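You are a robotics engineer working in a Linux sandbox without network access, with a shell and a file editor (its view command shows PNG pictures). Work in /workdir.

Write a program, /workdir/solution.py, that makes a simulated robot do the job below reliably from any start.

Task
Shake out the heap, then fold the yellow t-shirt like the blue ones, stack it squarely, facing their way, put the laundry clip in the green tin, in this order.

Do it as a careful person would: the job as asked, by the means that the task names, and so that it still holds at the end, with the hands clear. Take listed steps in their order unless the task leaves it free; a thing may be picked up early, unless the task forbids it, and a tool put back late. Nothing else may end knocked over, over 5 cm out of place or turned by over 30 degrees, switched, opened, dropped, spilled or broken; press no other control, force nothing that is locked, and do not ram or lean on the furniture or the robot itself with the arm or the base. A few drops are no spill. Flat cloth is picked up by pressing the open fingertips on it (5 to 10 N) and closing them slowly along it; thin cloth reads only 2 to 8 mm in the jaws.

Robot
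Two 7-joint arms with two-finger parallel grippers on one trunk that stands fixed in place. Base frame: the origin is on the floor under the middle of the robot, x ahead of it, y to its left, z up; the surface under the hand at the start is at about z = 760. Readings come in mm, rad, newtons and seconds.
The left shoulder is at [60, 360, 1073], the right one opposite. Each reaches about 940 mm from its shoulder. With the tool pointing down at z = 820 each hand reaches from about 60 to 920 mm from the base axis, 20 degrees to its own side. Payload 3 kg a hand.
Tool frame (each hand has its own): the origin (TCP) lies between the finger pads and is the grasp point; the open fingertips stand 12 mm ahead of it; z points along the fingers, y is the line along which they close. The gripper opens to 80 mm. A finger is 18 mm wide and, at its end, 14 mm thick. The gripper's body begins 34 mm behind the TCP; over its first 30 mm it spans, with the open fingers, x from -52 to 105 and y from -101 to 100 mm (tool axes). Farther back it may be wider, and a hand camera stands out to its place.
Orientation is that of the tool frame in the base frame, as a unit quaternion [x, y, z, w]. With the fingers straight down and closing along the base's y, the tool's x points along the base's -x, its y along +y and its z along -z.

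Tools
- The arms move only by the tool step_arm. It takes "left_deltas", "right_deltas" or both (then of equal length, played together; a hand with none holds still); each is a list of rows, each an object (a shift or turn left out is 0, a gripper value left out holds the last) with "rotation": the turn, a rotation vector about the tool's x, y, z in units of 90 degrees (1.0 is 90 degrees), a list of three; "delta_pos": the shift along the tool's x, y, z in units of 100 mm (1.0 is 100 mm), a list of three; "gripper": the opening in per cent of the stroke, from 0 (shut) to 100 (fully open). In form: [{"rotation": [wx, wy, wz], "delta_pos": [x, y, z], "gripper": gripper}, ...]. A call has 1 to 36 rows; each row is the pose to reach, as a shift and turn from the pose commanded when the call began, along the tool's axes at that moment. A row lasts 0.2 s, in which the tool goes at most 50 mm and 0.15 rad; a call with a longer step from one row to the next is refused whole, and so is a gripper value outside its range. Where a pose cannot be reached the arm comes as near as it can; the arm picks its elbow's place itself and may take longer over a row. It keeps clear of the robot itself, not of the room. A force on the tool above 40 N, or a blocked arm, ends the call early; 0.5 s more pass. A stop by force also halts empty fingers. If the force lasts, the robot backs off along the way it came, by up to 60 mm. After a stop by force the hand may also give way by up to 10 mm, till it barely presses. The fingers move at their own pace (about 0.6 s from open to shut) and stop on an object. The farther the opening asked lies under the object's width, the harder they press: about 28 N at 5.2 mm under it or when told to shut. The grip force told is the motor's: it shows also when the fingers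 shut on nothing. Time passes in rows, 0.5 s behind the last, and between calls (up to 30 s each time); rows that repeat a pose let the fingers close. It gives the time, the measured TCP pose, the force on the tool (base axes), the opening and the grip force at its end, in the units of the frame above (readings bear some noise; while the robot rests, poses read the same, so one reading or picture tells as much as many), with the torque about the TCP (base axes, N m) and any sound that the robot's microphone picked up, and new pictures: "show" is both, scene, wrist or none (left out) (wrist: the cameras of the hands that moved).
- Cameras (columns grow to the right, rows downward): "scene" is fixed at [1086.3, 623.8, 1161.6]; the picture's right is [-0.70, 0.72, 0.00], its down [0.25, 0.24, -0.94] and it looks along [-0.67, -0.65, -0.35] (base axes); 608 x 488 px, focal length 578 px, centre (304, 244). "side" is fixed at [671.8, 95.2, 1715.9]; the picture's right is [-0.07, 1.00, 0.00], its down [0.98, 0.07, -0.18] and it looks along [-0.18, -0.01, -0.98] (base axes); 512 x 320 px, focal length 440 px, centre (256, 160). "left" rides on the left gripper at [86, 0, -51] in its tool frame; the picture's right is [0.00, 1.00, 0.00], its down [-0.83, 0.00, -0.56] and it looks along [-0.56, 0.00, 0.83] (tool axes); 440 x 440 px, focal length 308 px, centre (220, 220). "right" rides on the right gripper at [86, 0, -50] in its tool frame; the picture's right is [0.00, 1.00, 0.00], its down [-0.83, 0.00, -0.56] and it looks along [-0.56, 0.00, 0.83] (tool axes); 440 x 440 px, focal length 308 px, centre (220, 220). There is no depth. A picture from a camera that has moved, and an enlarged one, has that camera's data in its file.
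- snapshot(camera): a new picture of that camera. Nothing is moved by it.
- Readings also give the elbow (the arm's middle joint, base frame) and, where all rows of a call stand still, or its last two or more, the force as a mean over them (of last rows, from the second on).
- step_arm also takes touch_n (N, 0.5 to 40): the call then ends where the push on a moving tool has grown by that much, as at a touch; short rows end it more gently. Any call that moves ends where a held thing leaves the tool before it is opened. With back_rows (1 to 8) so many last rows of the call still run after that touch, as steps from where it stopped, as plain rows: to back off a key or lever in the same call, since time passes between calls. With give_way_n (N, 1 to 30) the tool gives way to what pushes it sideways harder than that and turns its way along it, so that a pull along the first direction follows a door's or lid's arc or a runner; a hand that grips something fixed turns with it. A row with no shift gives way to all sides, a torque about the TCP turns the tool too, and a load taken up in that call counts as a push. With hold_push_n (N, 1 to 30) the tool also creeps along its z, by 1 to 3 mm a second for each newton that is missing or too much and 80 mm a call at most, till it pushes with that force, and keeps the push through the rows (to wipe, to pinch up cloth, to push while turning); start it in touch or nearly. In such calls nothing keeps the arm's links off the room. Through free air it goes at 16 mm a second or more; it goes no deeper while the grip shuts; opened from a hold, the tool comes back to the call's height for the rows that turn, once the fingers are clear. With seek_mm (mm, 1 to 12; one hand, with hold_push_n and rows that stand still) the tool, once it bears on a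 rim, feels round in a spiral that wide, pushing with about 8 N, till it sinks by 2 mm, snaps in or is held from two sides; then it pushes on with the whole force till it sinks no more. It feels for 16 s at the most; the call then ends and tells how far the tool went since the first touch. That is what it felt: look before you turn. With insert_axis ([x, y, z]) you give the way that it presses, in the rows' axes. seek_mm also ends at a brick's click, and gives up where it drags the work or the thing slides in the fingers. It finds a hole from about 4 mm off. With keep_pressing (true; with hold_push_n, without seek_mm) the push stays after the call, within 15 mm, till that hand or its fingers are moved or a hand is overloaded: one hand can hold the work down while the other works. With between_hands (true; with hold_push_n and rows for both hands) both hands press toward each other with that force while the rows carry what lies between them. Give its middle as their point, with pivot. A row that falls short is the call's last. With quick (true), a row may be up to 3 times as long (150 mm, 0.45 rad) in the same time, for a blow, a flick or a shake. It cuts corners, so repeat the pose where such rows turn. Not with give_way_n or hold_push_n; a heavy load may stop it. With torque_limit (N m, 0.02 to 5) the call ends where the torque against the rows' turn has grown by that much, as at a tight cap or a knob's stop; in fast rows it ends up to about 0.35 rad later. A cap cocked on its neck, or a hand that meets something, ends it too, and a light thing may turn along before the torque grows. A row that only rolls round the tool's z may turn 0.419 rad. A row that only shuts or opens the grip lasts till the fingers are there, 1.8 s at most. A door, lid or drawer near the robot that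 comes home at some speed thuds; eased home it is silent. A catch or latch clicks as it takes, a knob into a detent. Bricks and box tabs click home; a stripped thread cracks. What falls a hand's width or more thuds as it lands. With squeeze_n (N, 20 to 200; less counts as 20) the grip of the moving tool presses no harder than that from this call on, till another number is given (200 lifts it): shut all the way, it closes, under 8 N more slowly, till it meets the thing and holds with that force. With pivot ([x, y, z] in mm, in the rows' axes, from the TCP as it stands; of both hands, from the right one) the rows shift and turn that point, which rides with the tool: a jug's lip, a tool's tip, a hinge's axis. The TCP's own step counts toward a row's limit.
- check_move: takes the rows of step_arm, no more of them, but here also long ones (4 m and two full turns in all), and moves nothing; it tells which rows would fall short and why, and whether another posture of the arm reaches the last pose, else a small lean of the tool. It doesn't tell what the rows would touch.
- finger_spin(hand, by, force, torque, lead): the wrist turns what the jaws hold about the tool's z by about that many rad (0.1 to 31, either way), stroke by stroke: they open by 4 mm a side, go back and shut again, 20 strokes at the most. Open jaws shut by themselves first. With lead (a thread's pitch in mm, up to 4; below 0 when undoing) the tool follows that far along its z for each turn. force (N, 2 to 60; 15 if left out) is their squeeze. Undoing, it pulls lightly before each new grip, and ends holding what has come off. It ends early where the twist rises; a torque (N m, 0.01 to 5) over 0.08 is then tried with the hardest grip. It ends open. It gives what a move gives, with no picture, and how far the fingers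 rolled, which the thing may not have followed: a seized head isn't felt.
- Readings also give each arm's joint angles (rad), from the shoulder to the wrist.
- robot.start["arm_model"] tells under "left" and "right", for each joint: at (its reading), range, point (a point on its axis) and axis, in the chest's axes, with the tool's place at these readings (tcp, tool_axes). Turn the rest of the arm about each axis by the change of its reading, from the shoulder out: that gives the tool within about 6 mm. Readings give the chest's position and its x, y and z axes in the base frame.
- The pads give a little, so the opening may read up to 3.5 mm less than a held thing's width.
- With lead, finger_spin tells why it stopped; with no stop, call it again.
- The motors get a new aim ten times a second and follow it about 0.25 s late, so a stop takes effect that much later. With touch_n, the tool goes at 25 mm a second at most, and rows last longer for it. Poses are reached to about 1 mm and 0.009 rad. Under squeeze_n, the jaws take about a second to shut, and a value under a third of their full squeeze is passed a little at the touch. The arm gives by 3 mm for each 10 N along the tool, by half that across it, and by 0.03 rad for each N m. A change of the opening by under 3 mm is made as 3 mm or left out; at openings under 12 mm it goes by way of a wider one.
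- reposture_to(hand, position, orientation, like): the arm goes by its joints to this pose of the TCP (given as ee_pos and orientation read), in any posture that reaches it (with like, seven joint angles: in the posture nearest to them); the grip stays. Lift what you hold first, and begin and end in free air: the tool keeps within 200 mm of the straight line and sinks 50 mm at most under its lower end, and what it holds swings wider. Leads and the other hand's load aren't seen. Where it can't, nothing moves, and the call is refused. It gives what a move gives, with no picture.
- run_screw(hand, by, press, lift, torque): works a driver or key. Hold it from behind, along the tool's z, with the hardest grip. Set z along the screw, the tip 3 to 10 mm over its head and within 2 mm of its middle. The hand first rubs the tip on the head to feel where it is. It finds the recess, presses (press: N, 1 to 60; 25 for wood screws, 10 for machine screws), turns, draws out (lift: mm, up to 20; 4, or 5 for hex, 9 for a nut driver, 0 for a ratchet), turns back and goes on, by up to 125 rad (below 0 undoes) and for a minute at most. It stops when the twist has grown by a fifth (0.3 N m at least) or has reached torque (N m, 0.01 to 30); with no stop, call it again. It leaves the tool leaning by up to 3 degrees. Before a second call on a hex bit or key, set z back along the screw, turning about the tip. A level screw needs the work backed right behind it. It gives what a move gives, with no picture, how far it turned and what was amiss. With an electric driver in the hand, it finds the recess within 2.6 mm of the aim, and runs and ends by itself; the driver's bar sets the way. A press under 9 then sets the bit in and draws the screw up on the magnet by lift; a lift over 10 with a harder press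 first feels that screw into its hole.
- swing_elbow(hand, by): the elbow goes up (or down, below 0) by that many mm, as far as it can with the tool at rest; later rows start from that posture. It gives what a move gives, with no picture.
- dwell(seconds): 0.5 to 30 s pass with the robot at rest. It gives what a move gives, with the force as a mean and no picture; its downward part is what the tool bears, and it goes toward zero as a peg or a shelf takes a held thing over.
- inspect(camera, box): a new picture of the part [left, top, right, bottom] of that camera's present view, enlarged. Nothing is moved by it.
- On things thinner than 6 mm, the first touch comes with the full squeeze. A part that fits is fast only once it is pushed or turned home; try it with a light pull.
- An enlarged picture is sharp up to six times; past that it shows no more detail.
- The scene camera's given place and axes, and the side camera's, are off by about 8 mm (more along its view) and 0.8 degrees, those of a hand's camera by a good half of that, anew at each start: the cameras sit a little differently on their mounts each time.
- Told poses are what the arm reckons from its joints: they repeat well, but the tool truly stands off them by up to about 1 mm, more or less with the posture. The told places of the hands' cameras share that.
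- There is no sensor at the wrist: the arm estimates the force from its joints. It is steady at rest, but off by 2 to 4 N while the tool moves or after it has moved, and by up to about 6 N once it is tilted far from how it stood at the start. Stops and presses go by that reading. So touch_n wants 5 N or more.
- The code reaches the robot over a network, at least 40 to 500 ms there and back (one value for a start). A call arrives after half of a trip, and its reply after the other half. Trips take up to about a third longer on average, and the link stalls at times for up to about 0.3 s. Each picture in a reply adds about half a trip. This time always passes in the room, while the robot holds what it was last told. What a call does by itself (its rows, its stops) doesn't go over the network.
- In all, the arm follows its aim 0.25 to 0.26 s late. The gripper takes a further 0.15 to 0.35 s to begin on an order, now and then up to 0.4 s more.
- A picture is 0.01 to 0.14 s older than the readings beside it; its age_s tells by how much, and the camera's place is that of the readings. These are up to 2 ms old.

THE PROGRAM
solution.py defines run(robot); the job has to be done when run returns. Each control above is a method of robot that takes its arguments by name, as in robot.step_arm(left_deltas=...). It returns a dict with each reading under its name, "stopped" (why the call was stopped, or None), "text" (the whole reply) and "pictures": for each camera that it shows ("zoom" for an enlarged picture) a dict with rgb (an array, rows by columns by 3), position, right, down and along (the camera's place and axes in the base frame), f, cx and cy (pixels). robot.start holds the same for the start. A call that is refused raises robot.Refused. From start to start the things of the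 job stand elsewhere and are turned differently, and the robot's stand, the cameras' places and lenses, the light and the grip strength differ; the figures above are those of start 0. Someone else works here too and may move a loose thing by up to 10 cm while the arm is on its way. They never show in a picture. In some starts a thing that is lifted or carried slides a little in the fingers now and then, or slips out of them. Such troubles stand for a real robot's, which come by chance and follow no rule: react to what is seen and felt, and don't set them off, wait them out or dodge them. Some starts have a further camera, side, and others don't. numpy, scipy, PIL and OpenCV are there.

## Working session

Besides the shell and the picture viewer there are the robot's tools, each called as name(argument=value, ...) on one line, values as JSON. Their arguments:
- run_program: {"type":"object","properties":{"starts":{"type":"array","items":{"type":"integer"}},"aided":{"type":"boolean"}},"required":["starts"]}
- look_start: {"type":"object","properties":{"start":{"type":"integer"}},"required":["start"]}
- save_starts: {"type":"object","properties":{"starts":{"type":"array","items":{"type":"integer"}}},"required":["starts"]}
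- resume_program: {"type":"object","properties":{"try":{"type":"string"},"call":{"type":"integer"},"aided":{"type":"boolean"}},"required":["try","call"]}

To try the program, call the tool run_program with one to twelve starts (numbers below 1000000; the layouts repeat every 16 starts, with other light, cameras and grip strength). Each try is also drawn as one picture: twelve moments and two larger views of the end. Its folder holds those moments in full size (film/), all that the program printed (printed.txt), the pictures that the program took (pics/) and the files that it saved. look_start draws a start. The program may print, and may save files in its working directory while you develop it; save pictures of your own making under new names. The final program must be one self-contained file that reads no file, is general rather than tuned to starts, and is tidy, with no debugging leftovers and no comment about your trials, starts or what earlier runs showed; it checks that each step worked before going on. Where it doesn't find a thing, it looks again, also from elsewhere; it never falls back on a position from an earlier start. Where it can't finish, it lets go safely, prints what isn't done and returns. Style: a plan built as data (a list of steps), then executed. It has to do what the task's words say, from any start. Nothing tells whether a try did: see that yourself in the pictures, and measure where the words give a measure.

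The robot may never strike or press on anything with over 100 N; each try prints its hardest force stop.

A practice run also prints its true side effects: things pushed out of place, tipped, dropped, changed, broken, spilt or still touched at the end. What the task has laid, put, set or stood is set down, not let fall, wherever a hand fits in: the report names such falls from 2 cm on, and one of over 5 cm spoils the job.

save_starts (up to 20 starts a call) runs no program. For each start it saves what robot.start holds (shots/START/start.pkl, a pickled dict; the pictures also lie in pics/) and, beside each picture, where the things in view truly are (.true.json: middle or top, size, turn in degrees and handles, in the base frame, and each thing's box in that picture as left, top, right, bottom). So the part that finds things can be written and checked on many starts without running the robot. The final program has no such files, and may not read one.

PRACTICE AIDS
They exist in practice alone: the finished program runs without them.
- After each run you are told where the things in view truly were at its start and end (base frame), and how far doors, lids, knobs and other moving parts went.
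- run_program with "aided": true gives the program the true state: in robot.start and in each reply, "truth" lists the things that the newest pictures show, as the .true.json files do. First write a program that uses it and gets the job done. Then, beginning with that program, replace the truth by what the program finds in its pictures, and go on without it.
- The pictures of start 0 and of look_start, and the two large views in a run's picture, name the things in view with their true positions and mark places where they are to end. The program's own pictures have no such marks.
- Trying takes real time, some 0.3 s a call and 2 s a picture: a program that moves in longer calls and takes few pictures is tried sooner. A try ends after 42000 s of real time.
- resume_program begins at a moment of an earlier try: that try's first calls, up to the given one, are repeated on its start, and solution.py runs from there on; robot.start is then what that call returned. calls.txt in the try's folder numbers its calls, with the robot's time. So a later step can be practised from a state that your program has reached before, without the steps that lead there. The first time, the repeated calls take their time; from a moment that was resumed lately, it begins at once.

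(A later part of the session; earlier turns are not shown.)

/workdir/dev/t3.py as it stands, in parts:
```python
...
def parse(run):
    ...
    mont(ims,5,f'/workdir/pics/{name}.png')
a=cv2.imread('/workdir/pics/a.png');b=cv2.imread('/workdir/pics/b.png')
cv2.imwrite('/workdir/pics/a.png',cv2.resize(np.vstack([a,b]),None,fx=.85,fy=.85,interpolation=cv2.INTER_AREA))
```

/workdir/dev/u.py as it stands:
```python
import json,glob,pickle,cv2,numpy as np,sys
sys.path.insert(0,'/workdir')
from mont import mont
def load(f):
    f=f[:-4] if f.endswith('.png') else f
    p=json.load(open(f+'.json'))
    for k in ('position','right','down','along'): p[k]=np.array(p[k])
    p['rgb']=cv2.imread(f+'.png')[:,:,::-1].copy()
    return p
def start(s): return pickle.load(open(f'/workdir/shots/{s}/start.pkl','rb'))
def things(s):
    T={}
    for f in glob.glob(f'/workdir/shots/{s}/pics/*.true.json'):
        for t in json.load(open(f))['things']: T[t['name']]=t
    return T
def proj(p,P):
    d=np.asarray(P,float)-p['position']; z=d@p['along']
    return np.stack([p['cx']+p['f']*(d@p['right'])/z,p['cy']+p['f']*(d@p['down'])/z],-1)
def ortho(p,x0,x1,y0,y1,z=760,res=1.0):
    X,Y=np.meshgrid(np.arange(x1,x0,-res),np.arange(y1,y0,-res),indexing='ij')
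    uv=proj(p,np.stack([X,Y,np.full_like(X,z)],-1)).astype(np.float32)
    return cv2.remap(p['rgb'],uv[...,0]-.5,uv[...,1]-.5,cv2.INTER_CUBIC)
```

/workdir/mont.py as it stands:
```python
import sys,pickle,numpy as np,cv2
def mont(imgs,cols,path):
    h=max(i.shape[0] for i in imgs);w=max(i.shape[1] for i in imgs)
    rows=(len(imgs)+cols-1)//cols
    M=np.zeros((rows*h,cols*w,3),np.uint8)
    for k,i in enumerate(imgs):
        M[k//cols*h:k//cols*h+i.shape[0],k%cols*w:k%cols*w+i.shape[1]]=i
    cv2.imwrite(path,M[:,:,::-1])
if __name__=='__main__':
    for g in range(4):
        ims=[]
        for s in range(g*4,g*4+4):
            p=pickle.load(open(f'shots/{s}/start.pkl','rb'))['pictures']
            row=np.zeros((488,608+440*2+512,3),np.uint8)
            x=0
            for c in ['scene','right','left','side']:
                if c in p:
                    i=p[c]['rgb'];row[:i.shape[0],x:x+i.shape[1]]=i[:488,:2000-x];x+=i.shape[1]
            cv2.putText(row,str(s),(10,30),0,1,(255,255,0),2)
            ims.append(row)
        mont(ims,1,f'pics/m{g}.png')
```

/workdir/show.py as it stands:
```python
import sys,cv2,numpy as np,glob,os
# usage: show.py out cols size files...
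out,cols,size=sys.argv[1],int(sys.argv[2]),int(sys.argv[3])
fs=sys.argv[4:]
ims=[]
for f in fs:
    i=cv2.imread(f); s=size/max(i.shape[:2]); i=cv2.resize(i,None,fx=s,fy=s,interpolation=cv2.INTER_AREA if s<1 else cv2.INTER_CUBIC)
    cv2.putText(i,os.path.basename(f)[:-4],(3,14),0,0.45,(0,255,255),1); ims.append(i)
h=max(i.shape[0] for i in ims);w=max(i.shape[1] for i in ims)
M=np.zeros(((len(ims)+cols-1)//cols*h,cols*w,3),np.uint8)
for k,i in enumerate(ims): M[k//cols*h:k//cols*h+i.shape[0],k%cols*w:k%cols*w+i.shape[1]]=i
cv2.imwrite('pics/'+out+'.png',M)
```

View /workdir/pics/o.png

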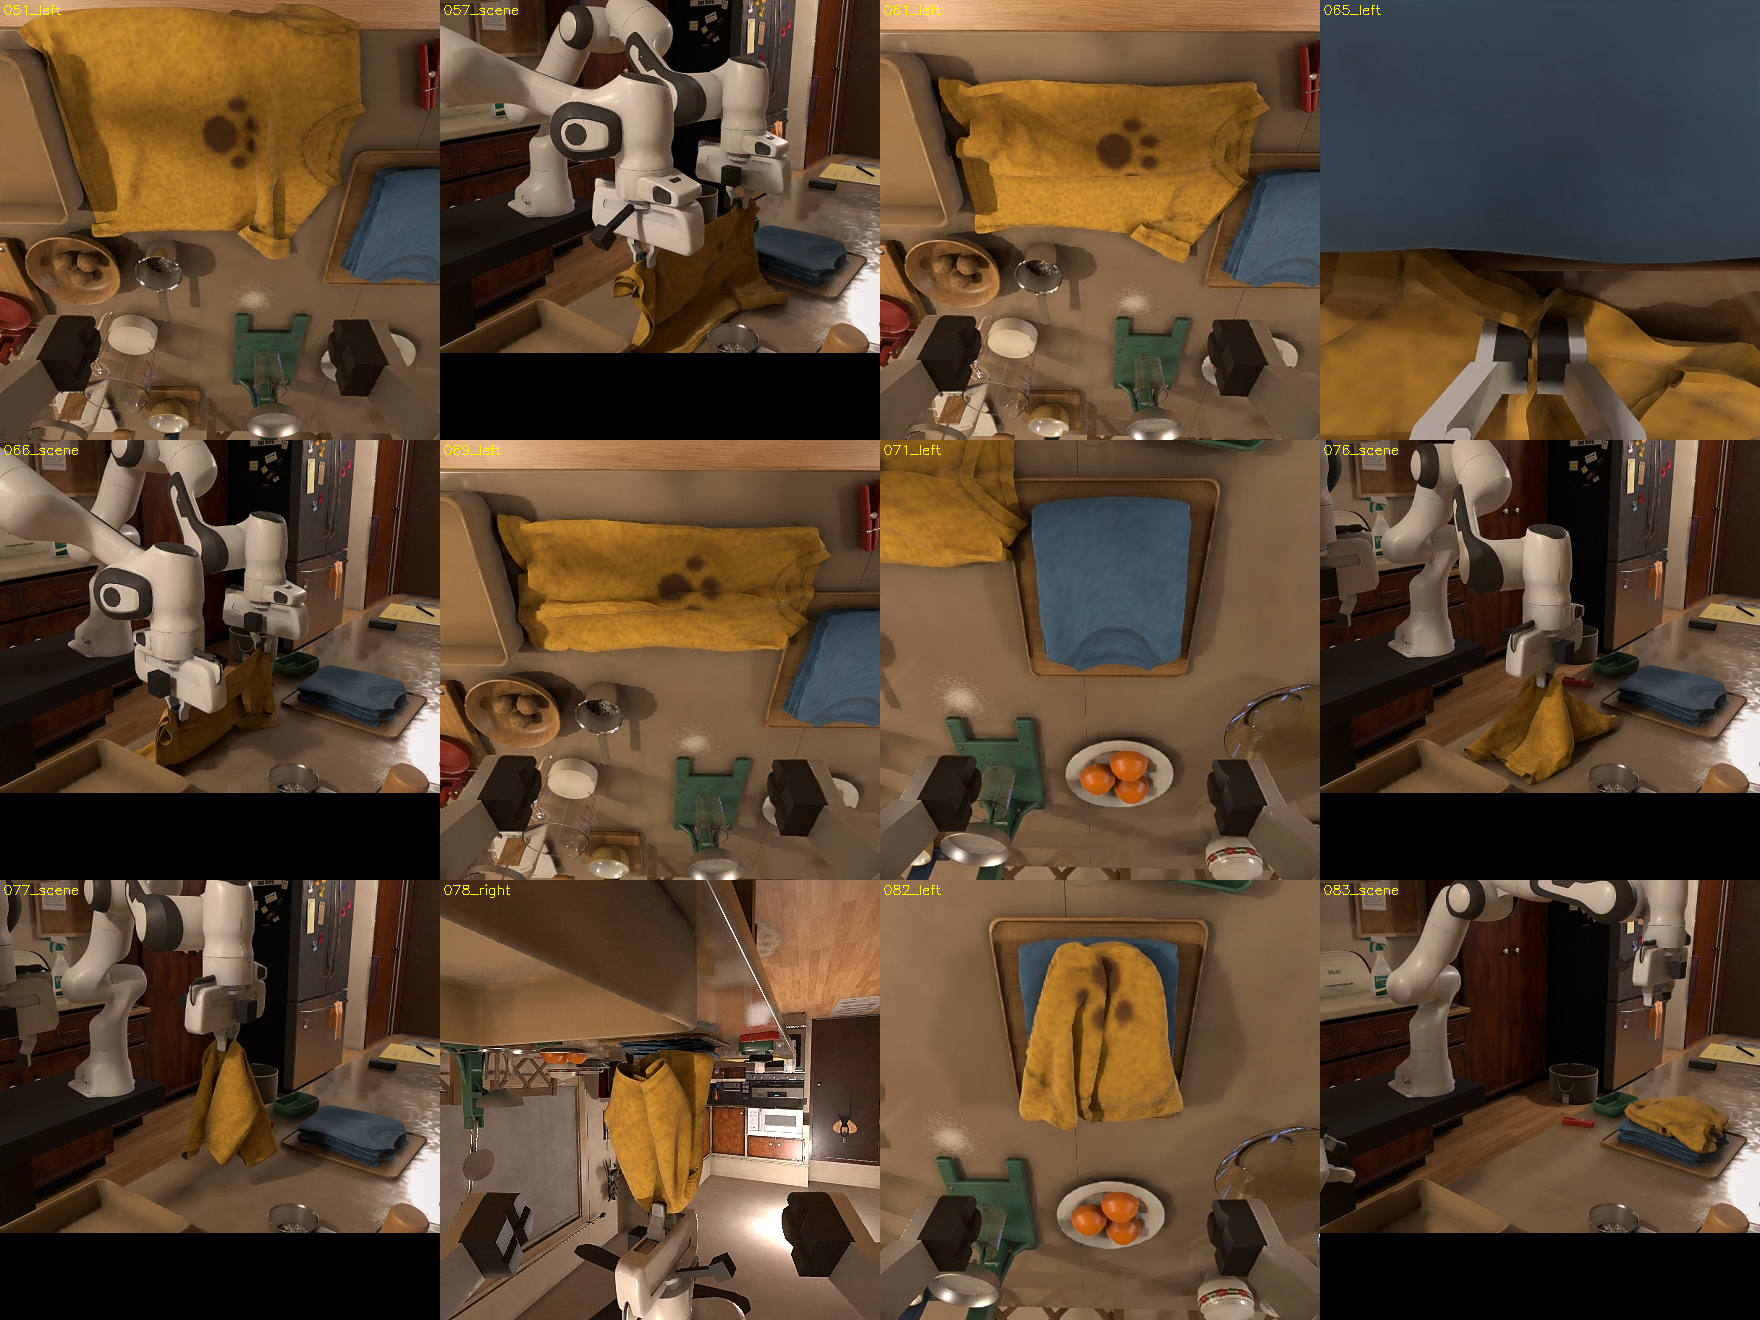

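```bash
cd /workdir; for s in 9 11 10 8; do echo $s; ls runs/006_start$s/pics | grep png | tr '\n' ' ' | sed 's/.png//g'; echo; done; grep -a -A0 -E '^(flat|hem|grasp_across|pinched|apex|tuck|over|up|half|on pile)' runs/006_start9/log.txt | tail -32 | cut -c1-170; grep -a -B3 -A3 -E 'FAIL' runs/006_start{1,2,3,5,6,7,8,11}/log.txt | grep -a -E 'FAIL|!|grasp' | sed 's/np.float64//g; s/runs.006_//; s/.log.txt//' | cut -c1-260
```

```text
9
000_left 000_right 000_scene 000_side 001_left 001_right 002_left 002_right 004_left 004_right 005_left 005_right 006_left 006_right 009_right 015_left 018_left 021_left 021_right 026_right 028_right 031_left 031_right 036_left 038_left 041_left 041_right 043_left 043_right 044_left 044_right 044_scene 046_left 046_right 049_left 049_right 052_left 052_right 054_left 054_right 055_left 055_right 055_scene 057_left 057_right 060_left 060_right 062_left 062_right 062_scene 063_left 063_right 065_left 065_right 068_left 068_right 070_left 070_right 070_scene 071_left 071_right 073_left 073_right 074_left 074_right 077_left 078_left 078_scene 079_left 079_scene 080_right 081_left 081_scene 082_left 082_scene 084_left 085_scene 
11
000_left 000_right 000_scene 000_side 001_left 001_right 002_left 002_right 003_left 003_right 005_left 005_right 006_left 006_right 010_left 016_right 019_right 022_left 022_right 026_left 030_left 033_left 033_right 034_left 034_right 036_left 036_right 036_scene 038_left 038_right 042_left 042_right 051_left 051_right 052_left 052_right 056_left 062_right 065_right 068_left 068_right 072_left 076_left 078_left 078_right 080_left 080_right 081_left 081_right 081_scene 083_left 083_right 087_left 087_right 089_left 089_right 091_left 091_right 092_left 092_right 092_scene 094_left 094_right 
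10
000_left 000_right 000_scene 000_side 001_left 001_right 002_left 002_right 004_left 004_right 005_left 005_right 007_left 007_right 011_left 017_right 021_right 024_left 024_right 029_left 033_left 036_left 036_right 038_left 038_right 039_left 039_right 039_scene 041_left 041_right 045_left 045_right 052_left 052_right 054_left 054_right 058_left 063_right 067_right 070_left 070_right 074_left 077_left 080_left 080_right 081_left 081_right 082_left 082_right 082_scene 084_left 084_right 088_left 088_right 091_left 091_right 092_left 092_right 093_left 093_right 093_scene 095_left 095_right 
8
000_left 000_right 000_scene 000_side 001_left 001_right 002_left 002_right 004_left 004_right 005_left 005_right 007_left 007_right 010_left 016_right 018_right 021_left 021_right 025_left 028_left 031_left 031_right 033_left 033_right 034_left 034_right 034_scene 036_left 036_right 039_left 039_right 042_left 042_right 043_left 043_right 044_left 044_right 044_scene 046_left 046_right 050_left 050_right 052_left 052_right 055_left 060_right 063_right 066_left 066_right 070_left 072_left 075_left 075_right 076_left 076_right 078_left 078_right 078_scene 080_left 080_right 
--
tucked    t=143.9 real=5205 L [610, 45, 781] 3.2 [-1, 0, -2] R [610, -256, 782] 3.6 [0, -1, 0] 
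--
tuck1     t=148.7 real=5294 L [600, 295, 1081] 79.8 [0, -1, -1] R [620, -105, 1131] 80.0 [1, -1, 0] 
--
hem width 222.64994947226015 length 387.9113945219965
grasp_across left (np.float64(11.55), array([792.,  51.]), np.float64(90.0), -8)
grasp_across right (np.float64(6.75), array([ 792., -249.]), np.float64(-90.0), 0)
over      t=151.2 real=5302 L [793, 50, 834] 39.8 [0, 0, 1] R [793, -250, 833] 40.0 [1, -2, 0] 
--
pinched   t=159.9 real=5557 L [793, 50, 777] 3.8 [2, -1, 2] R [793, -249, 777] 2.4 [0, -1, 5] 
--
apex      t=162.6 real=5634 L [692, 51, 882] 3.8 [0, 0, -3] R [667, -249, 912] 2.4 [1, 0, -2] 
--
tucked    t=165.8 real=5723 L [783, 51, 782] 3.8 [0, 0, 0] R [782, -249, 782] 2.4 [-1, 1, 1] 
--
tuck2     t=170.4 real=5796 L [600, 295, 1080] 79.5 [1, -1, -3] R [620, -105, 1129] 79.8 [2, -2, -3] 
--
hem width 140.03570973148243 length 383.7857475206707
--
grasp_across left (np.float64(2.227590113104774), array([671.73658311, -71.00679227]), np.float64(-0.44819773790452355), 0)
over      t=175.9 real=5811 L [672, -70, 830] 59.5 [1, 0, -1] R [601, -503, 1080] 79.8 [1, 0, 1] 
--
pinched   t=181.2 real=5945 L [672, -70, 776] 3.7 [0, 0, 0] R [601, -503, 1080] 79.8 [1, 1, 0] 
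--
half up   t=184.3 real=6037 L [672, -71, 900] 3.7 [1, 0, -1] R [601, -503, 1080] 79.8 [1, 1, 0] 
--
up        t=186.6 real=6101 L [672, -72, 1050] 3.7 [0, 0, -3] R [601, -503, 1080] 79.8 [-1, 0, -1] 
--
over pile t=193.1 real=6288 L [942, 216, 1051] 3.6 [3, 0, -4] R [523, -399, 900] 79.8 [0, 1, -2] 
--
on pile   t=197.3 real=6442 L [726, 223, 834] 3.6 [1, 0, -1] R [523, -399, 900] 79.8 [0, 0, -2] 
start1-grasp_tip right [588. 103.] ((39.99543120718442), array([606., 111.]), (50.0), 0)
start1:over FAIL t=97.1 real=4546 L [669, 248, 831] 5.1 [-2, -2, -1] R [610, 58, 953] 36.0 [-2, -1, 0] 
start1-      ! right hand out of reach, approached as far as the arm can: row 3 (row 3: the arm would meet the other arm; short by 68.0 mm and 0.244 rad)
start1-grasp_tip left [750. 143.] ((42.361226035642204), array([770., 137.]), (-40.0), 0)
start1:over FAIL t=151.9 real=6509 L [638, 146, 1043] 36.2 [-2, -2, -2] R [830, 1, 930] 4.1 [-1, -3, 1] 
start1-      ! left hand out of reach, approached as far as the arm can: row 1 (row 1: the arm would meet the other arm; short by 27.0 mm and 0.087 rad)
start2-grasp_tip left [ 644. -115.] ((75.87128425310542), array([ 672., -109.]), (-90.0), 22)
start2:over FAIL t=55.8 real=2312 L [670, -104, 913] 36.3 [0, 0, -2] R [830, -158, 930] 4.3 [0, 1, -1] 
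start2-      ! left hand out of reach, approached as far as the arm can: row 6 (row 6: the arm would meet the other arm; short by 6.0 mm and 0.035 rad)
start2-grasp_tip left [702.  79.] ((48.6187996428785), array([724.,  87.]), (-30.0), 0)
start2:over FAIL t=113.6 real=4644 L [661, 114, 998] 36.0 [-1, 0, -1] R [830, -41, 930] 3.8 [2, 0, 0] 
start2-      ! left hand out of reach, approached as far as the arm can: row 2 (row 2: the arm would meet the other arm; short by 39.0 mm and 0.087 rad)
start2-      ! left hand out of reach, approached as far as the arm can: row 1 (row 1: the arm would meet the other arm; short by 0.0 mm and 0.07 rad)
start2: FAIL     t=116.5 real=4755 L [628, 473, 1080] 80.0 [0, 1, -2] R [830, -40, 930] 3.8 [1, 1, -1] 
start3-grasp_tip left [646. -73.] ((70.18823416311342), array([676., -67.]), (-80.0), 8)
start3:over FAIL t=54.4 real=2401 L [662, -31, 931] 36.4 [0, 3, 0] R [828, -138, 926] 3.2 [0, -1, 1] 
start3-      ! left hand out of reach, approached as far as the arm can: row 5 (row 5: the arm would meet the other arm; short by 47.0 mm and 0.227 rad)
start5-grasp_tip right [770. 117.] ((87.82622246293481), array([790., 103.]), (180.0), -38)
start5:over FAIL t=68.0 real=3313 L [829, 260, 929] 4.8 [-1, 0, 0] R [714, 58, 978] 35.9 [0, 0, 2] 
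start5-      ! right hand out of reach, approached as far as the arm can: row 7 (row 7: the arm would meet the other arm; short by 11.0 mm and 0.122 rad)
start5: FAIL     t=69.6 real=3408 L [829, 260, 930] 4.8 [-2, -1, 0] R [714, 58, 978] 35.9 [0, 0, 2] 
start5-      ! right hand out of reach, approached as far as the arm can: row 1 (row 1: the arm would meet the other arm; short by 0.0 mm and 0.122 rad)
start5-grasp_tip right [602.  77.] ((57.871284253105415), array([590., 103.]), (50.0), 0)
start5:over FAIL t=106.7 real=4837 L [670, 230, 831] 3.0 [0, 0, -1] R [594, 75, 931] 36.3 [2, -1, 0] 
start5-      ! right hand out of reach, approached as far as the arm can: row 3 (row 3: the arm would meet the other arm; short by 35.0 mm and 0.122 rad)
start5:hang FAIL t=163.4 real=6546 L [519, 191, 1200] 4.1 [1, -29, 1] R [517, -70, 1200] 3.3 [2, 28, 1] 
start5: FAIL     t=164.2 real=6570 L [518, 190, 1201] 4.1 [0, -29, 1] R [516, -70, 1202] 3.3 [1, 27, 2] 
start5: FAIL     t=170.1 real=6718 L [682, 208, 999] 3.7 [0, 0, 0] R [599, -355, 1085] 79.9 [1, -1, 3] 
start5: FAIL     t=171.5 real=6746 L [684, 72, 1276] 3.7 [-1, 0, -2] R [600, -355, 1085] 79.9 [1, 0, 1] 
start6:hang FAIL t=116.5 real=4422 L [658, -52, 975] 0.0 [1, 0, -2] R [653, -304, 1026] 4.0 [0, -1, 1] stopped in row 4 (left hand): the held thing left the tool; the commanded pose is now the measured one
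start6-      ! stopped in row 4 (left hand): the held thing left the tool; the commanded pose is now the measured one
start7-grasp_tip left [622. -65.] ((62.36665625650534), array([648., -59.]), (-120.0), 0)
start7:over FAIL t=55.3 real=2521 L [641, -33, 932] 36.6 [0, -1, -1] R [830, -149, 930] 3.0 [-1, 1, -1] 
start7-      ! left hand out of reach, approached as far as the arm can: row 7 (row 7: the arm would meet the other arm; short by 35.0 mm and 0.279 rad)
start7-grasp_across left ((32.55362282036039), array([882.09703767, 195.70096321]), (22.07245640720768), 22)
start7-grasp_across right ((1.946377179639616), array([583.78036371, 163.96514683]), (6.072456407207682), 0)
start7:over FAIL t=137.2 real=5273 L [887, 190, 910] 39.9 [0, -1, -2] R [586, 124, 925] 39.9 [2, -1, -2] 
start7-      ! right hand out of reach, approached as far as the arm can: row 6 (row 6: the arm would meet the other arm; short by 44.0 mm and 0.017 rad)
start8-grasp_tip right [ 688. -215.] ((82.56977595779922), array([ 712., -201.]), (80.0), -38)
start8:pinched FAIL t=81.3 real=2995 L [577, 72, 811] 35.5 [1, 0, -2] R [716, -200, 828] 36.4 [2, 1, 2] stopped in row 3 (right hand): the force on the tool passed its limit at 46 N (the readings are from after the stop); the commanded pose is now the measured
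start8-grasp_tip left [556.  97.] ((57.168542494923805), array([584., 101.]), (-40.0), 0)
start8-grasp_tip right [ 672. -215.] ((82.71355310873648), array([ 698., -205.]), (80.0), -38)
start8:over FAIL t=177.3 real=5538 L [580, 104, 834] 36.1 [-1, -1, 0] R [696, -205, 834] 35.8 [-1, 0, -1] stopped in row 7 (right hand): the force on the tool passed its limit at 59 N (the readings are from after the stop); the commanded pose is now the measur
start11:hang FAIL t=81.9 real=3291 L [620, 88, 866] 3.4 [1, 1, -1] R [785, -206, 866] 0.0 [-1, -2, 0] stopped in row 3 (right hand): the held thing left the tool; the commanded pose is now the measured one
start11-      ! stopped in row 3 (right hand): the held thing left the tool; the commanded pose is now the measured one
start11-grasp_across left ((2.547645931169521), array([592.85068028,  55.19894024]), (-95.95291862339042), 0)
start11-grasp_across right ((24.75235406883048), array([ 561.73731893, -243.18329574]), (84.04708137660958), -38)
start11:over FAIL t=183.0 real=6449 L [591, 56, 831] 40.0 [0, 0, -1] R [561, -243, 836] 40.0 [0, 0, 2] stopped in row 7 (right hand): the force on the tool passed its limit at 98 N (the readings are from after the stop); the commanded pose is now the measured 
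```

```bash
cd /workdir; p=runs/006_start9/pics; python3 show.py o 4 440 $p/057_right.png $p/062_scene.png $p/065_right.png $p/070_scene.png $p/073_right.png $p/078_scene.png $p/079_scene.png $p/080_right.png $p/081_scene.png $p/082_scene.png $p/084_left.png $p/085_scene.png
```

```text
(no output)
```

View /workdir/pics/o.png

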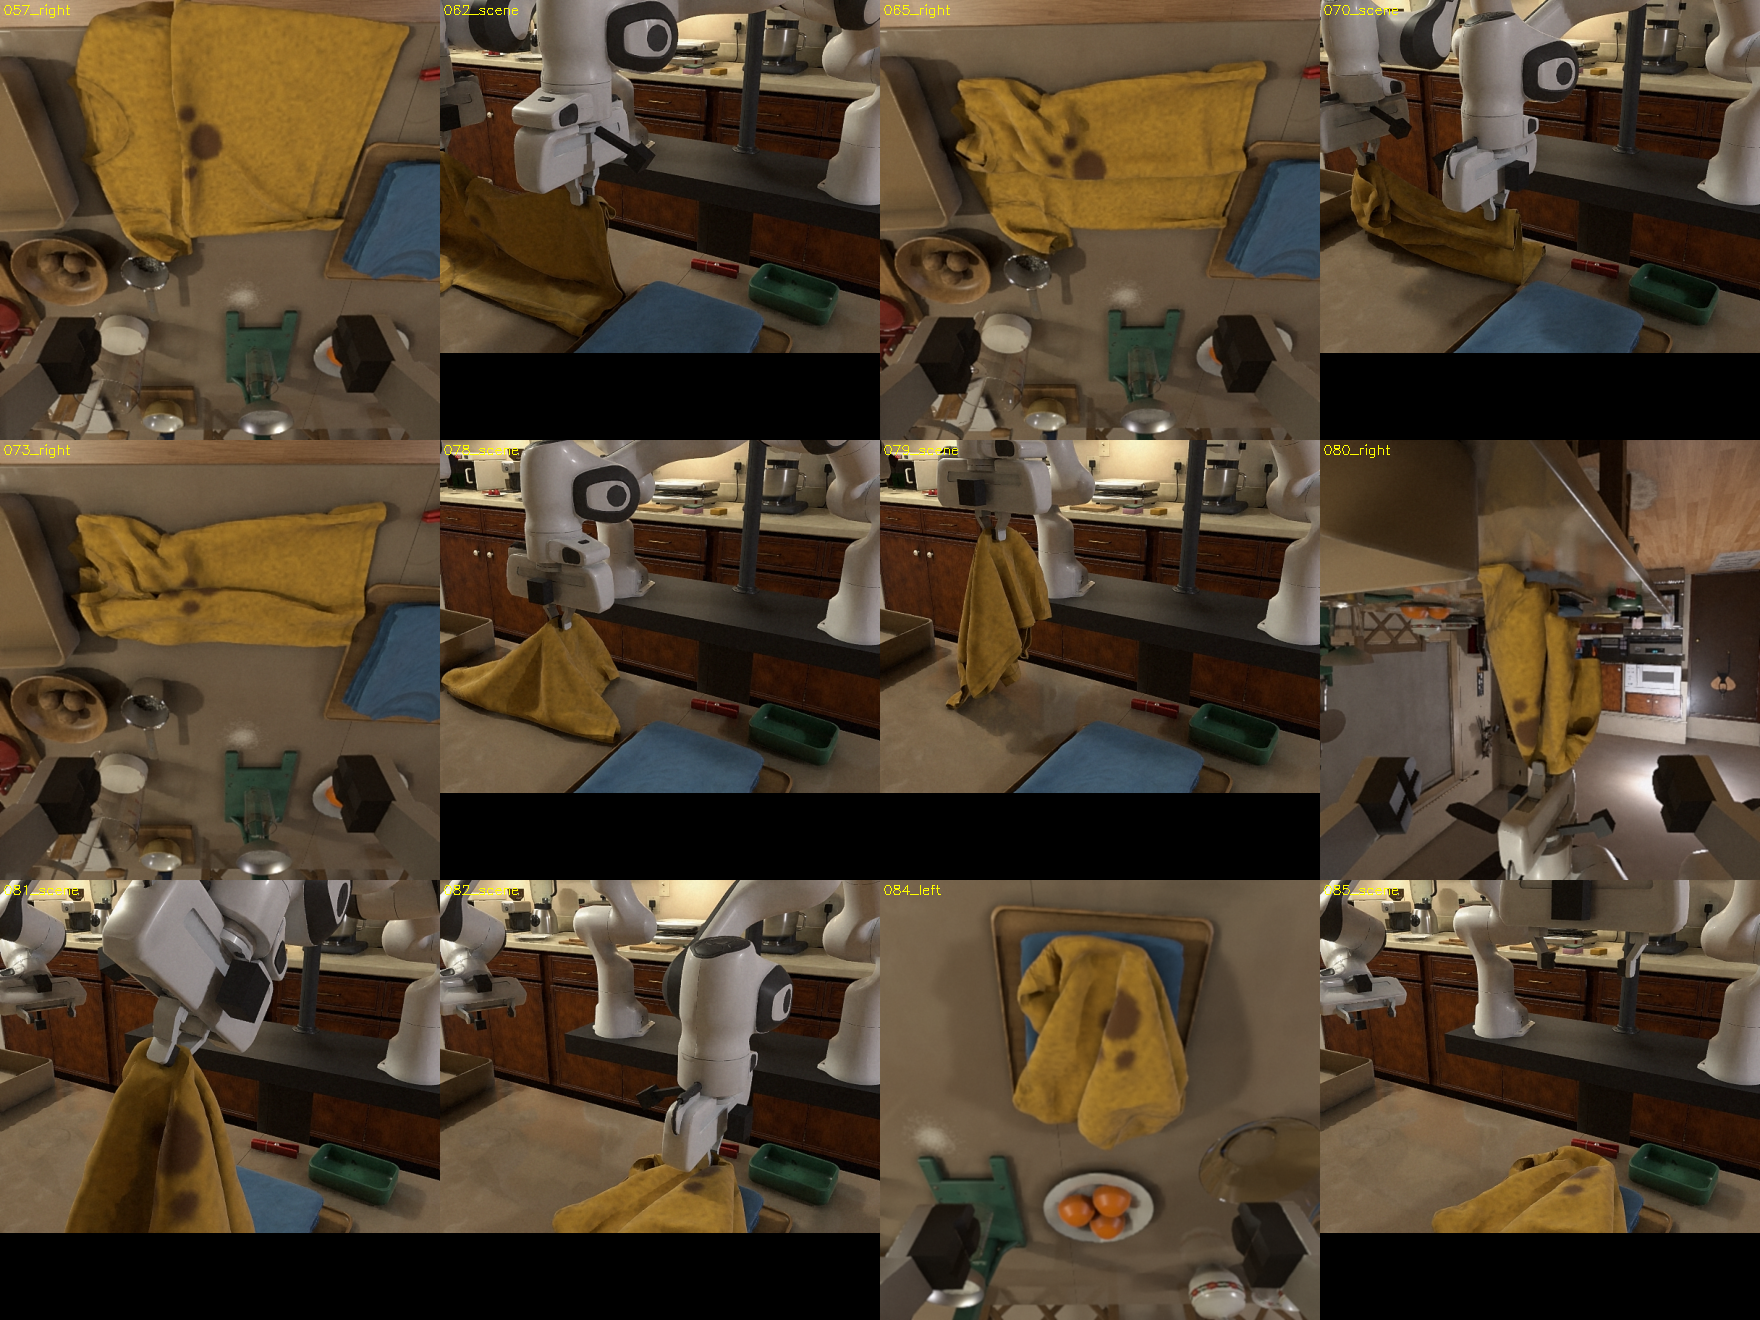

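```bash
cd /workdir; cat > dev/t5.py <<'E'
from u import *
from t3 import parse
import os
def pics(run):
    out=[]
    for f in sorted(glob.glob(run+'/pics/*.json')):
        if 'true' in f: continue
        out.append((f[:-5],json.load(open(f))))
    return out
if __name__=='__main__':
    print(pics('/workdir/runs/006_start4')[10][1].keys())
    os.system('head -30 /workdir/runs/006_start4/calls.txt; ls /workdir/runs/006_start4')
E
cd dev; sed -i 's/^a=cv2.imread/if __name__=="__main__": a=cv2.imread/; s/^cv2.imwrite(.\/workdir\/pics\/a.png/if __name__=="__main__": cv2.imwrite('"'"'\/workdir\/pics\/a.png/' t3.py; python3 t5.py
```

```text
1 2.6 s step_arm
2 5.2 s step_arm
3 7.6 s step_arm
4 10.1 s step_arm
5 12.9 s step_arm
6 14.7 s step_arm
7 16.6 s step_arm
8 20.1 s step_arm
9 22.4 s step_arm
10 24.6 s step_arm
11 27.9 s step_arm
12 30.3 s step_arm
13 32.6 s step_arm
14 33.9 s step_arm
15 36.8 s step_arm
16 39.8 s step_arm
17 41.5 s step_arm
18 44.7 s step_arm
19 47.0 s step_arm
20 49.4 s step_arm
21 51.9 s step_arm
22 53.0 s step_arm
23 55.4 s step_arm
24 59.0 s step_arm
25 61.5 s step_arm
26 64.5 s step_arm
27 67.6 s step_arm
28 71.5 s step_arm
29 74.1 s step_arm
30 77.5 s step_arm
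calls.txt
film
film.png
log.txt
pics
printed.txt
solution.py
dict_keys(['position', 'right', 'down', 'along', 'f', 'cx', 'cy', 'age_s'])
```

```bash
cd /workdir; cat > dev/t5.py <<'E'
from u import *
from t3 import parse
import os
def pics(run):
    out=[]
    for f in sorted(glob.glob(run+'/pics/*.json')):
        if 'true' in f: continue
        out.append((f[:-5],json.load(open(f))))
    return out
def views(run,tags):
    P=parse(run); F=pics(run); k=0; out=[]
    for d in P:
        if d['tag'] not in ('look','view','flat','tuck1','tuck2','pile','result'): continue
        for j in range(k,len(F)):
            f,p=F[j]
            if not f.endswith('t'): continue
            h='L' if 'left' in f else 'R'
            if np.linalg.norm(np.array(p['position'])-d[h]-[-86,0,51])<6 and d[h][2]>1050 and abs(d[h][1]-np.mean([c[1] for c in d['own']]))<260:
                k=j+1
                if d['tag'] in tags: out.append((f,d))
                break
    return out
def draw(f,d,label):
    p=load(f); im=np.clip(p['rgb']*1.3,0,255).astype(np.uint8)
    for n,c in zip(('H1','H2','S1','S2','N'),d['own']+[d['neck']]):
        u,v=proj(p,c).astype(int); cv2.circle(im,(u,v),3,(0,255,255),-1); cv2.putText(im,n,(u+3,v),0,.45,(255,255,255))
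    cv2.putText(im,label,(5,295),0,.6,(255,0,0),2); return im[:300]
if __name__=='__main__':
    ims=[]
    for s in range(12):
        for f,d in views(f'/workdir/runs/{sys.argv[1]}_start{s}',sys.argv[2:]): ims.append(draw(f,d,f'{s} {d["tag"]} {d["t"]:.0f}'))
    print(len(ims)); mont(ims,4,'/workdir/pics/a.png')
E
cd dev; python3 t5.py 006 flat view
```

```text
18
```

View /workdir/pics/a.png

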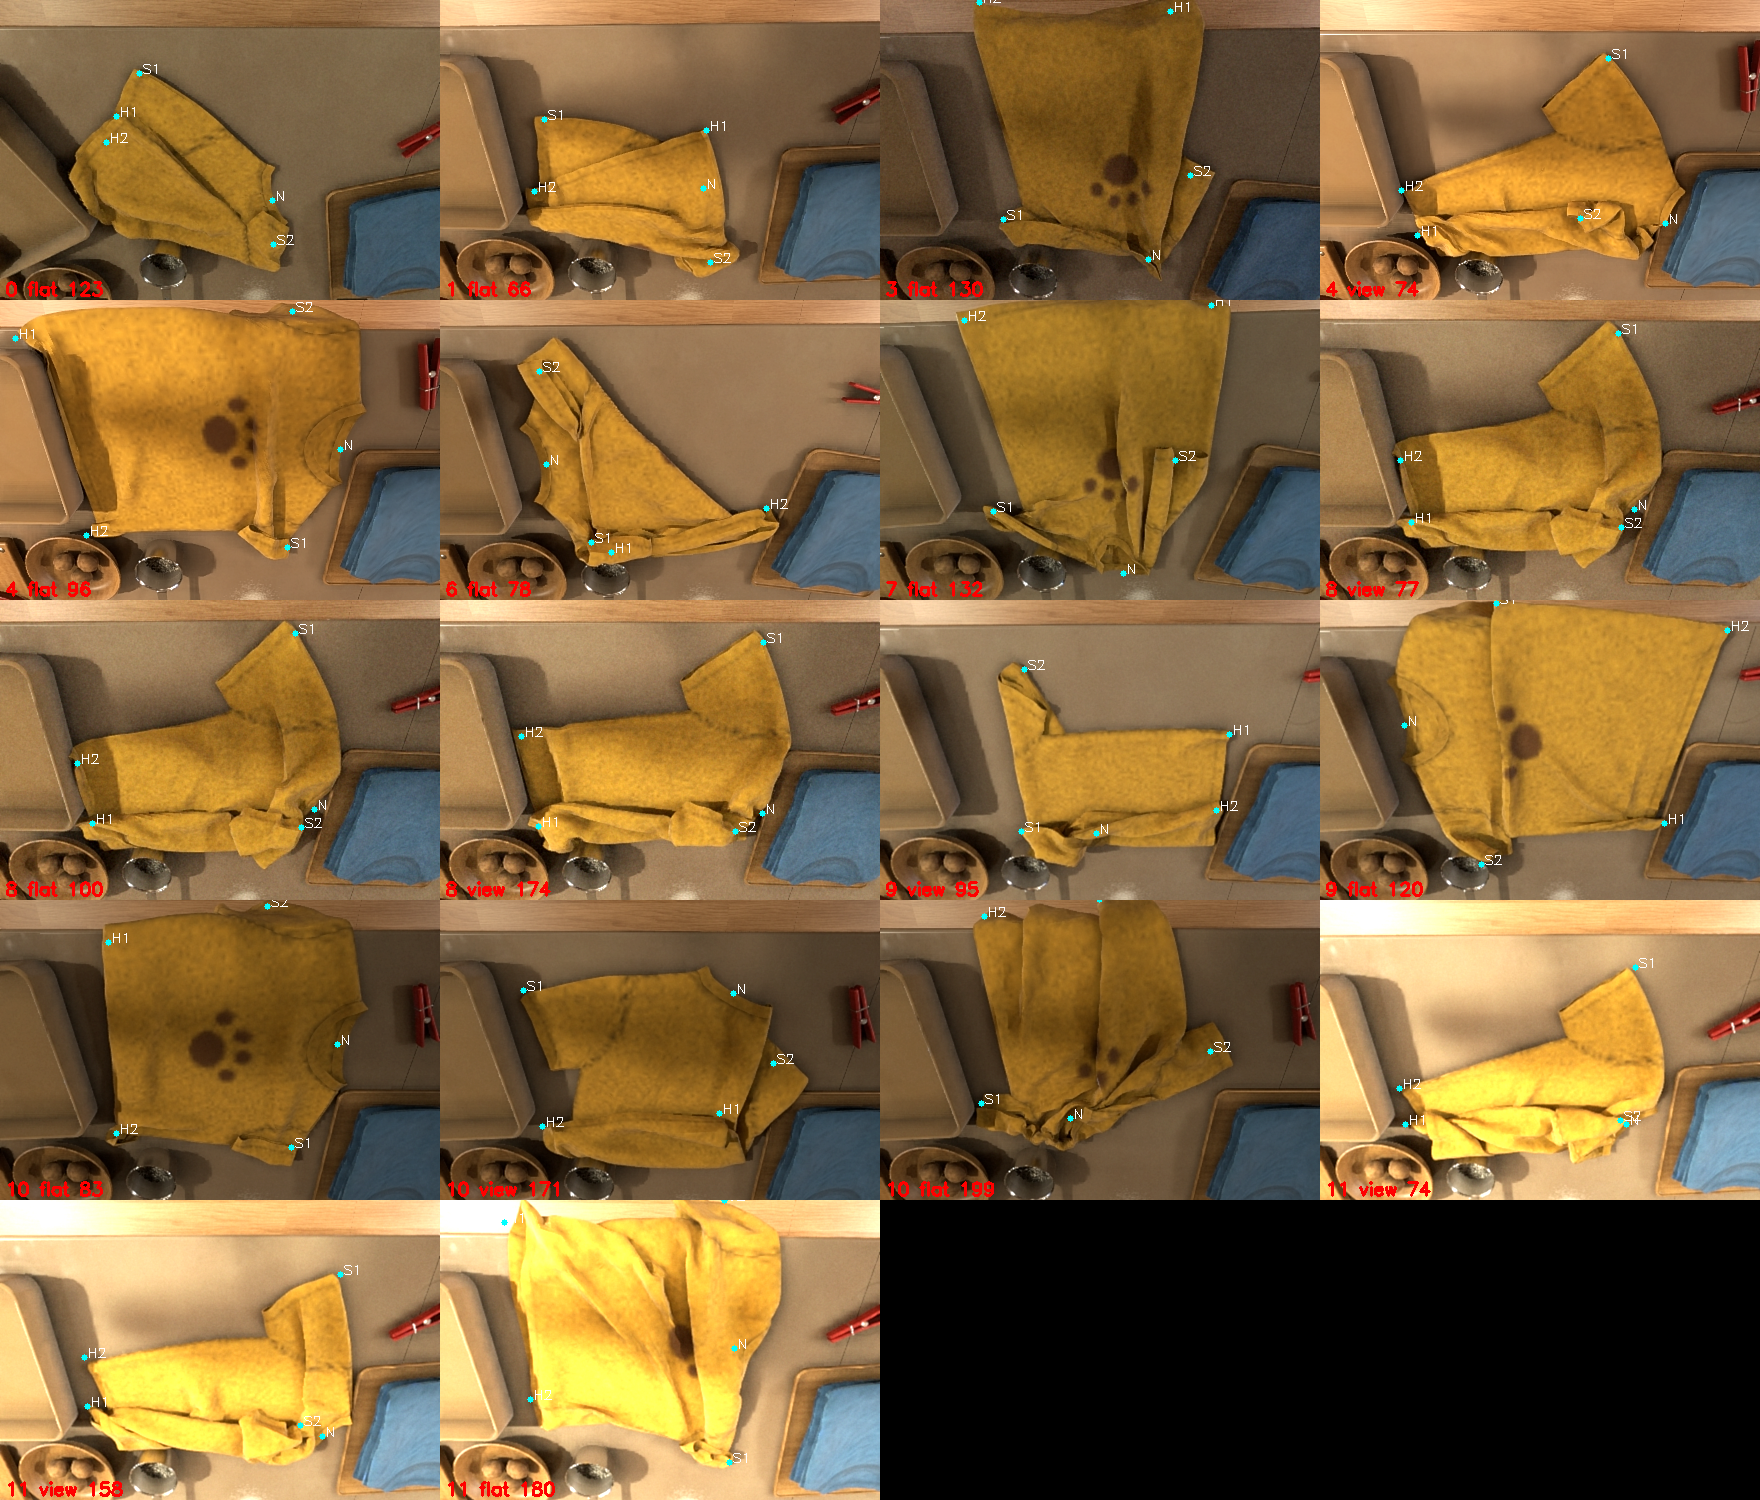

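```bash
cd /workdir/runs; grep -a -v '^      own' 006_start0/log.txt | sed 's/np.float64//g' | cut -c1-250 | head -60
```

```text
var 1
survey    t=2.0 real=10 L [660, 303, 1120] 80.1 [0, 0, 0] R [640, -428, 1120] 80.1 [0, 0, 0] 
survey    t=3.8 real=19 L [660, 152, 1120] 80.1 [-1, 0, 1] R [640, -316, 1120] 80.1 [-1, -1, -1] 
survey    t=6.0 real=29 L [760, 202, 1100] 80.1 [-1, 1, 0] R [680, -218, 1100] 80.1 [0, 0, 0] 
gap -328.0 60.0 ['yellow t-shirt', 'laundry clip', 'tee tin', 'shallow wicker basket', 'green tin', 'folded blue t-shirt', 'walnut', 'low', 'flat wooden tray', 'nut bowl', 'cup of rice']
look      t=8.7 real=42 L [610, -3, 1080] 80.1 [-1, 0, 0] R [601, -532, 1080] 80.1 [0, -1, 0] 
look      t=11.5 real=57 L [600, 263, 1080] 80.1 [-1, 1, -1] R [722, -262, 1080] 80.1 [1, 0, 0] 
grasp_tip right [756. -17.] ((67.1248781675256), array([758., -49.]), (20.0), 0)
over      t=14.2 real=101 L [601, 264, 1080] 80.1 [-1, 0, 0] R [759, -50, 830] 40.0 [0, 0, 1] 
pinched   t=17.8 real=339 L [600, 264, 1080] 80.1 [-1, 1, 0] R [760, -50, 779] 0.0 [1, -2, 6] 
LOST right is empty
          t=19.7 real=451 L [600, 266, 1080] 80.1 [0, 1, 1] R [758, -49, 900] 0.0 [0, -1, 0] 
          t=22.6 real=473 L [600, 267, 1080] 80.1 [-2, 0, 0] R [600, -533, 1079] 80.1 [1, -1, 0] 
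look      t=25.1 real=482 L [610, -2, 1081] 80.1 [-1, -1, 1] R [600, -534, 1079] 80.1 [0, -1, 1] 
look      t=27.1 real=490 L [601, 270, 1080] 80.1 [-1, 0, 0] R [721, -260, 1079] 80.1 [0, -1, 0] 
grasp_tip right [796. -57.] ((48.766378315169185), array([778., -73.]), (40.0), 0)
over      t=29.6 real=499 L [601, 268, 1081] 80.1 [0, 0, 0] R [778, -73, 831] 40.0 [1, 0, 0] 
pinched   t=38.1 real=1089 L [600, 268, 1082] 80.1 [0, 0, 0] R [779, -73, 779] 9.0 [1, 0, 6] 
lifted FAIL t=39.7 real=1188 L [600, 268, 1082] 80.1 [0, 0, 1] R [758, -73, 994] 0.0 [0, 0, 1] stopped in row 3 (right hand): the held thing left the tool; the commanded pose is now the measured one
      ! stopped in row 3 (right hand): the held thing left the tool; the commanded pose is now the measured one
shaken    t=42.2 real=1220 L [600, 268, 1081] 80.1 [-1, -1, 0] R [758, -73, 993] 0.0 [0, -1, 1] 
LOST right is empty
          t=43.8 real=1226 L [600, 267, 1080] 80.1 [-1, 0, 0] R [758, -73, 993] 0.0 [0, -1, 1] 
          t=46.5 real=1239 L [600, 266, 1081] 80.1 [0, 0, 0] R [601, -533, 1080] 80.1 [0, 0, 0] 
look      t=49.0 real=1252 L [610, -2, 1082] 80.1 [-1, -1, 0] R [601, -533, 1080] 80.1 [0, -1, 0] 
look      t=50.9 real=1263 L [600, 268, 1082] 80.1 [-1, -2, 1] R [721, -263, 1080] 80.1 [0, -1, 0] 
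grasp_tip right [626. -61.] ((60.79644256269407), array([650., -69.]), (-40.0), 0)
over      t=53.3 real=1332 L [600, 268, 1081] 80.1 [-1, 1, 0] R [650, -69, 830] 40.0 [0, -2, 1] 
pinched FAIL t=56.1 real=1508 L [600, 268, 1081] 80.1 [-2, 1, -1] R [652, -68, 783] 28.8 [-1, 0, 5] stopped in row 6 (right hand): the held thing left the tool; the commanded pose is now the measured one
      ! stopped in row 6 (right hand): the held thing left the tool; the commanded pose is now the measured one
lifted    t=59.1 real=1625 L [600, 268, 1081] 80.1 [-1, 0, 0] R [651, -75, 1298] 28.3 [1, -1, -1] 
shaken    t=61.2 real=1631 L [600, 268, 1081] 80.1 [0, -2, -1] R [651, -74, 1298] 28.3 [0, -1, -1] 
line      t=65.2 real=1644 L [600, 268, 1081] 80.1 [-2, -1, 1] R [671, -333, 989] 28.3 [0, 0, 0] 
look      t=66.8 real=1649 L [619, 17, 1060] 80.1 [0, 0, 1] R [671, -334, 989] 28.3 [0, 0, 1] 
grasp_tip left [734.  15.] ((47.8), array([718.,   3.]), (-110.0), 0)
over      t=70.1 real=1659 L [718, 4, 831] 35.8 [-1, -2, 1] R [671, -333, 988] 28.3 [0, -1, 0] 
pinched   t=78.7 real=2076 L [718, 4, 776] 7.8 [0, 0, 4] R [671, -333, 989] 28.3 [0, -1, 0] 
span 467.7461470032564
hang      t=81.1 real=2185 L [520, 92, 1169] 3.4 [-1, -2, -3] R [521, -358, 1167] 28.3 [1, -1, -1] 
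shaken    t=83.6 real=2256 L [519, 92, 1171] 3.4 [-1, -2, 1] R [521, -360, 1170] 28.3 [-1, 0, 1] 
trail     t=87.5 real=2373 L [830, 91, 931] 3.4 [-1, 1, 0] R [830, -360, 928] 28.3 [-1, -1, 0] 
let go    t=90.3 real=2454 L [829, 91, 930] 3.4 [0, 0, 0] R [810, -244, 858] 50.4 [0, 0, 1] 
look      t=93.2 real=2542 L [829, 91, 931] 3.4 [1, -1, 0] R [601, -204, 1078] 80.1 [1, -2, 0] 
grasp_tip right [554.  25.] ((59.91168824543142), array([572.,   7.]), (-30.0), 0)
over      t=95.0 real=2597 L [829, 91, 931] 3.4 [-2, 0, 2] R [572, 7, 829] 35.8 [-1, -1, 0] 
pinched   t=103.3 real=3022 L [829, 91, 931] 3.4 [-1, -1, 0] R [574, 8, 776] 8.4 [1, 0, 11] 
span 360.6237485750619
hang      t=107.3 real=3209 L [520, 9, 1200] 3.4 [-1, -1, 0] R [522, -277, 1198] 4.2 [0, 0, -1] 
shaken    t=109.7 real=3320 L [519, 10, 1202] 3.4 [-1, 1, 1] R [522, -277, 1199] 4.2 [0, 0, 0] 
side hang t=112.0 real=3421 L [489, -33, 961] 3.4 [-1, 0, 0] R [490, -312, 879] 4.2 [0, -1, -1] 
laid      t=115.6 real=3636 L [860, -34, 882] 3.4 [0, -1, 0] R [805, -311, 813] 4.2 [-2, 2, 2] 
faceup True collar left
released  t=119.1 real=3828 L [871, -34, 881] 40.3 [-2, -3, 0] R [815, -312, 848] 40.0 [-1, 1, 0] 
flat      t=122.6 real=3840 L [600, 267, 1080] 80.1 [0, 0, 0] R [620, -134, 1129] 80.1 [2, 0, 0] 
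LOST not flat
          t=123.7 real=3844 L [600, 267, 1080] 80.1 [0, 0, 0] R [620, -134, 1129] 80.1 [2, 0, 0] 
          t=126.2 real=3852 L [599, 267, 1080] 80.1 [-2, 0, 2] R [601, -533, 1080] 80.1 [1, -2, 0] 
```

View /workdir/runs/006_start0/film.png

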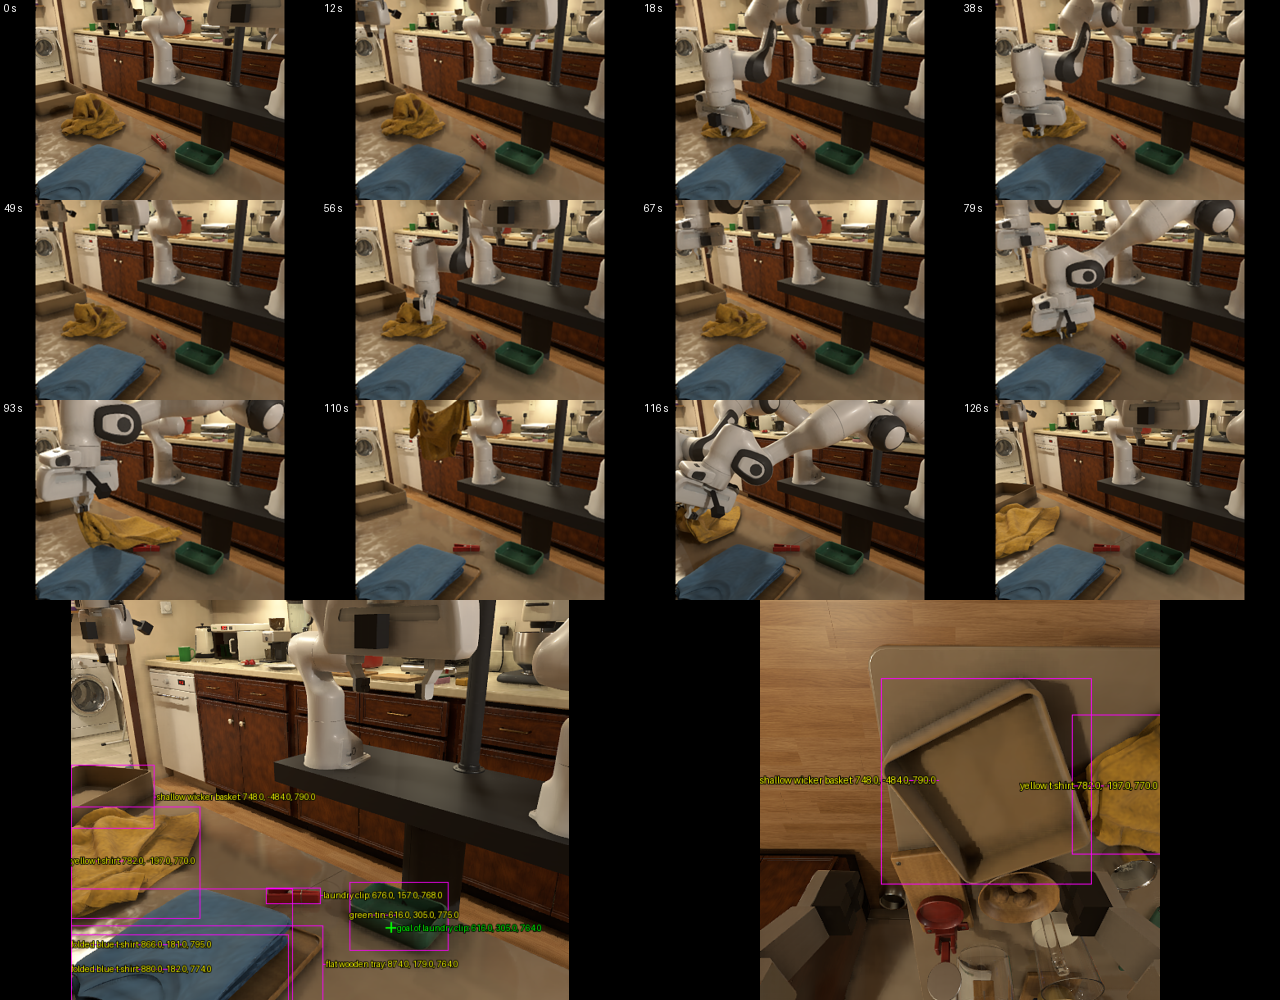

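```bash
cd /workdir; cat > solution.py <<'E'
import time
def run(robot):
    print('begin',time.time(), robot.start['time'], list(robot.start.keys()))
    for k in range(4): robot.dwell(seconds=2)
    print('end',time.time())
E
```

```text
(no output)
```

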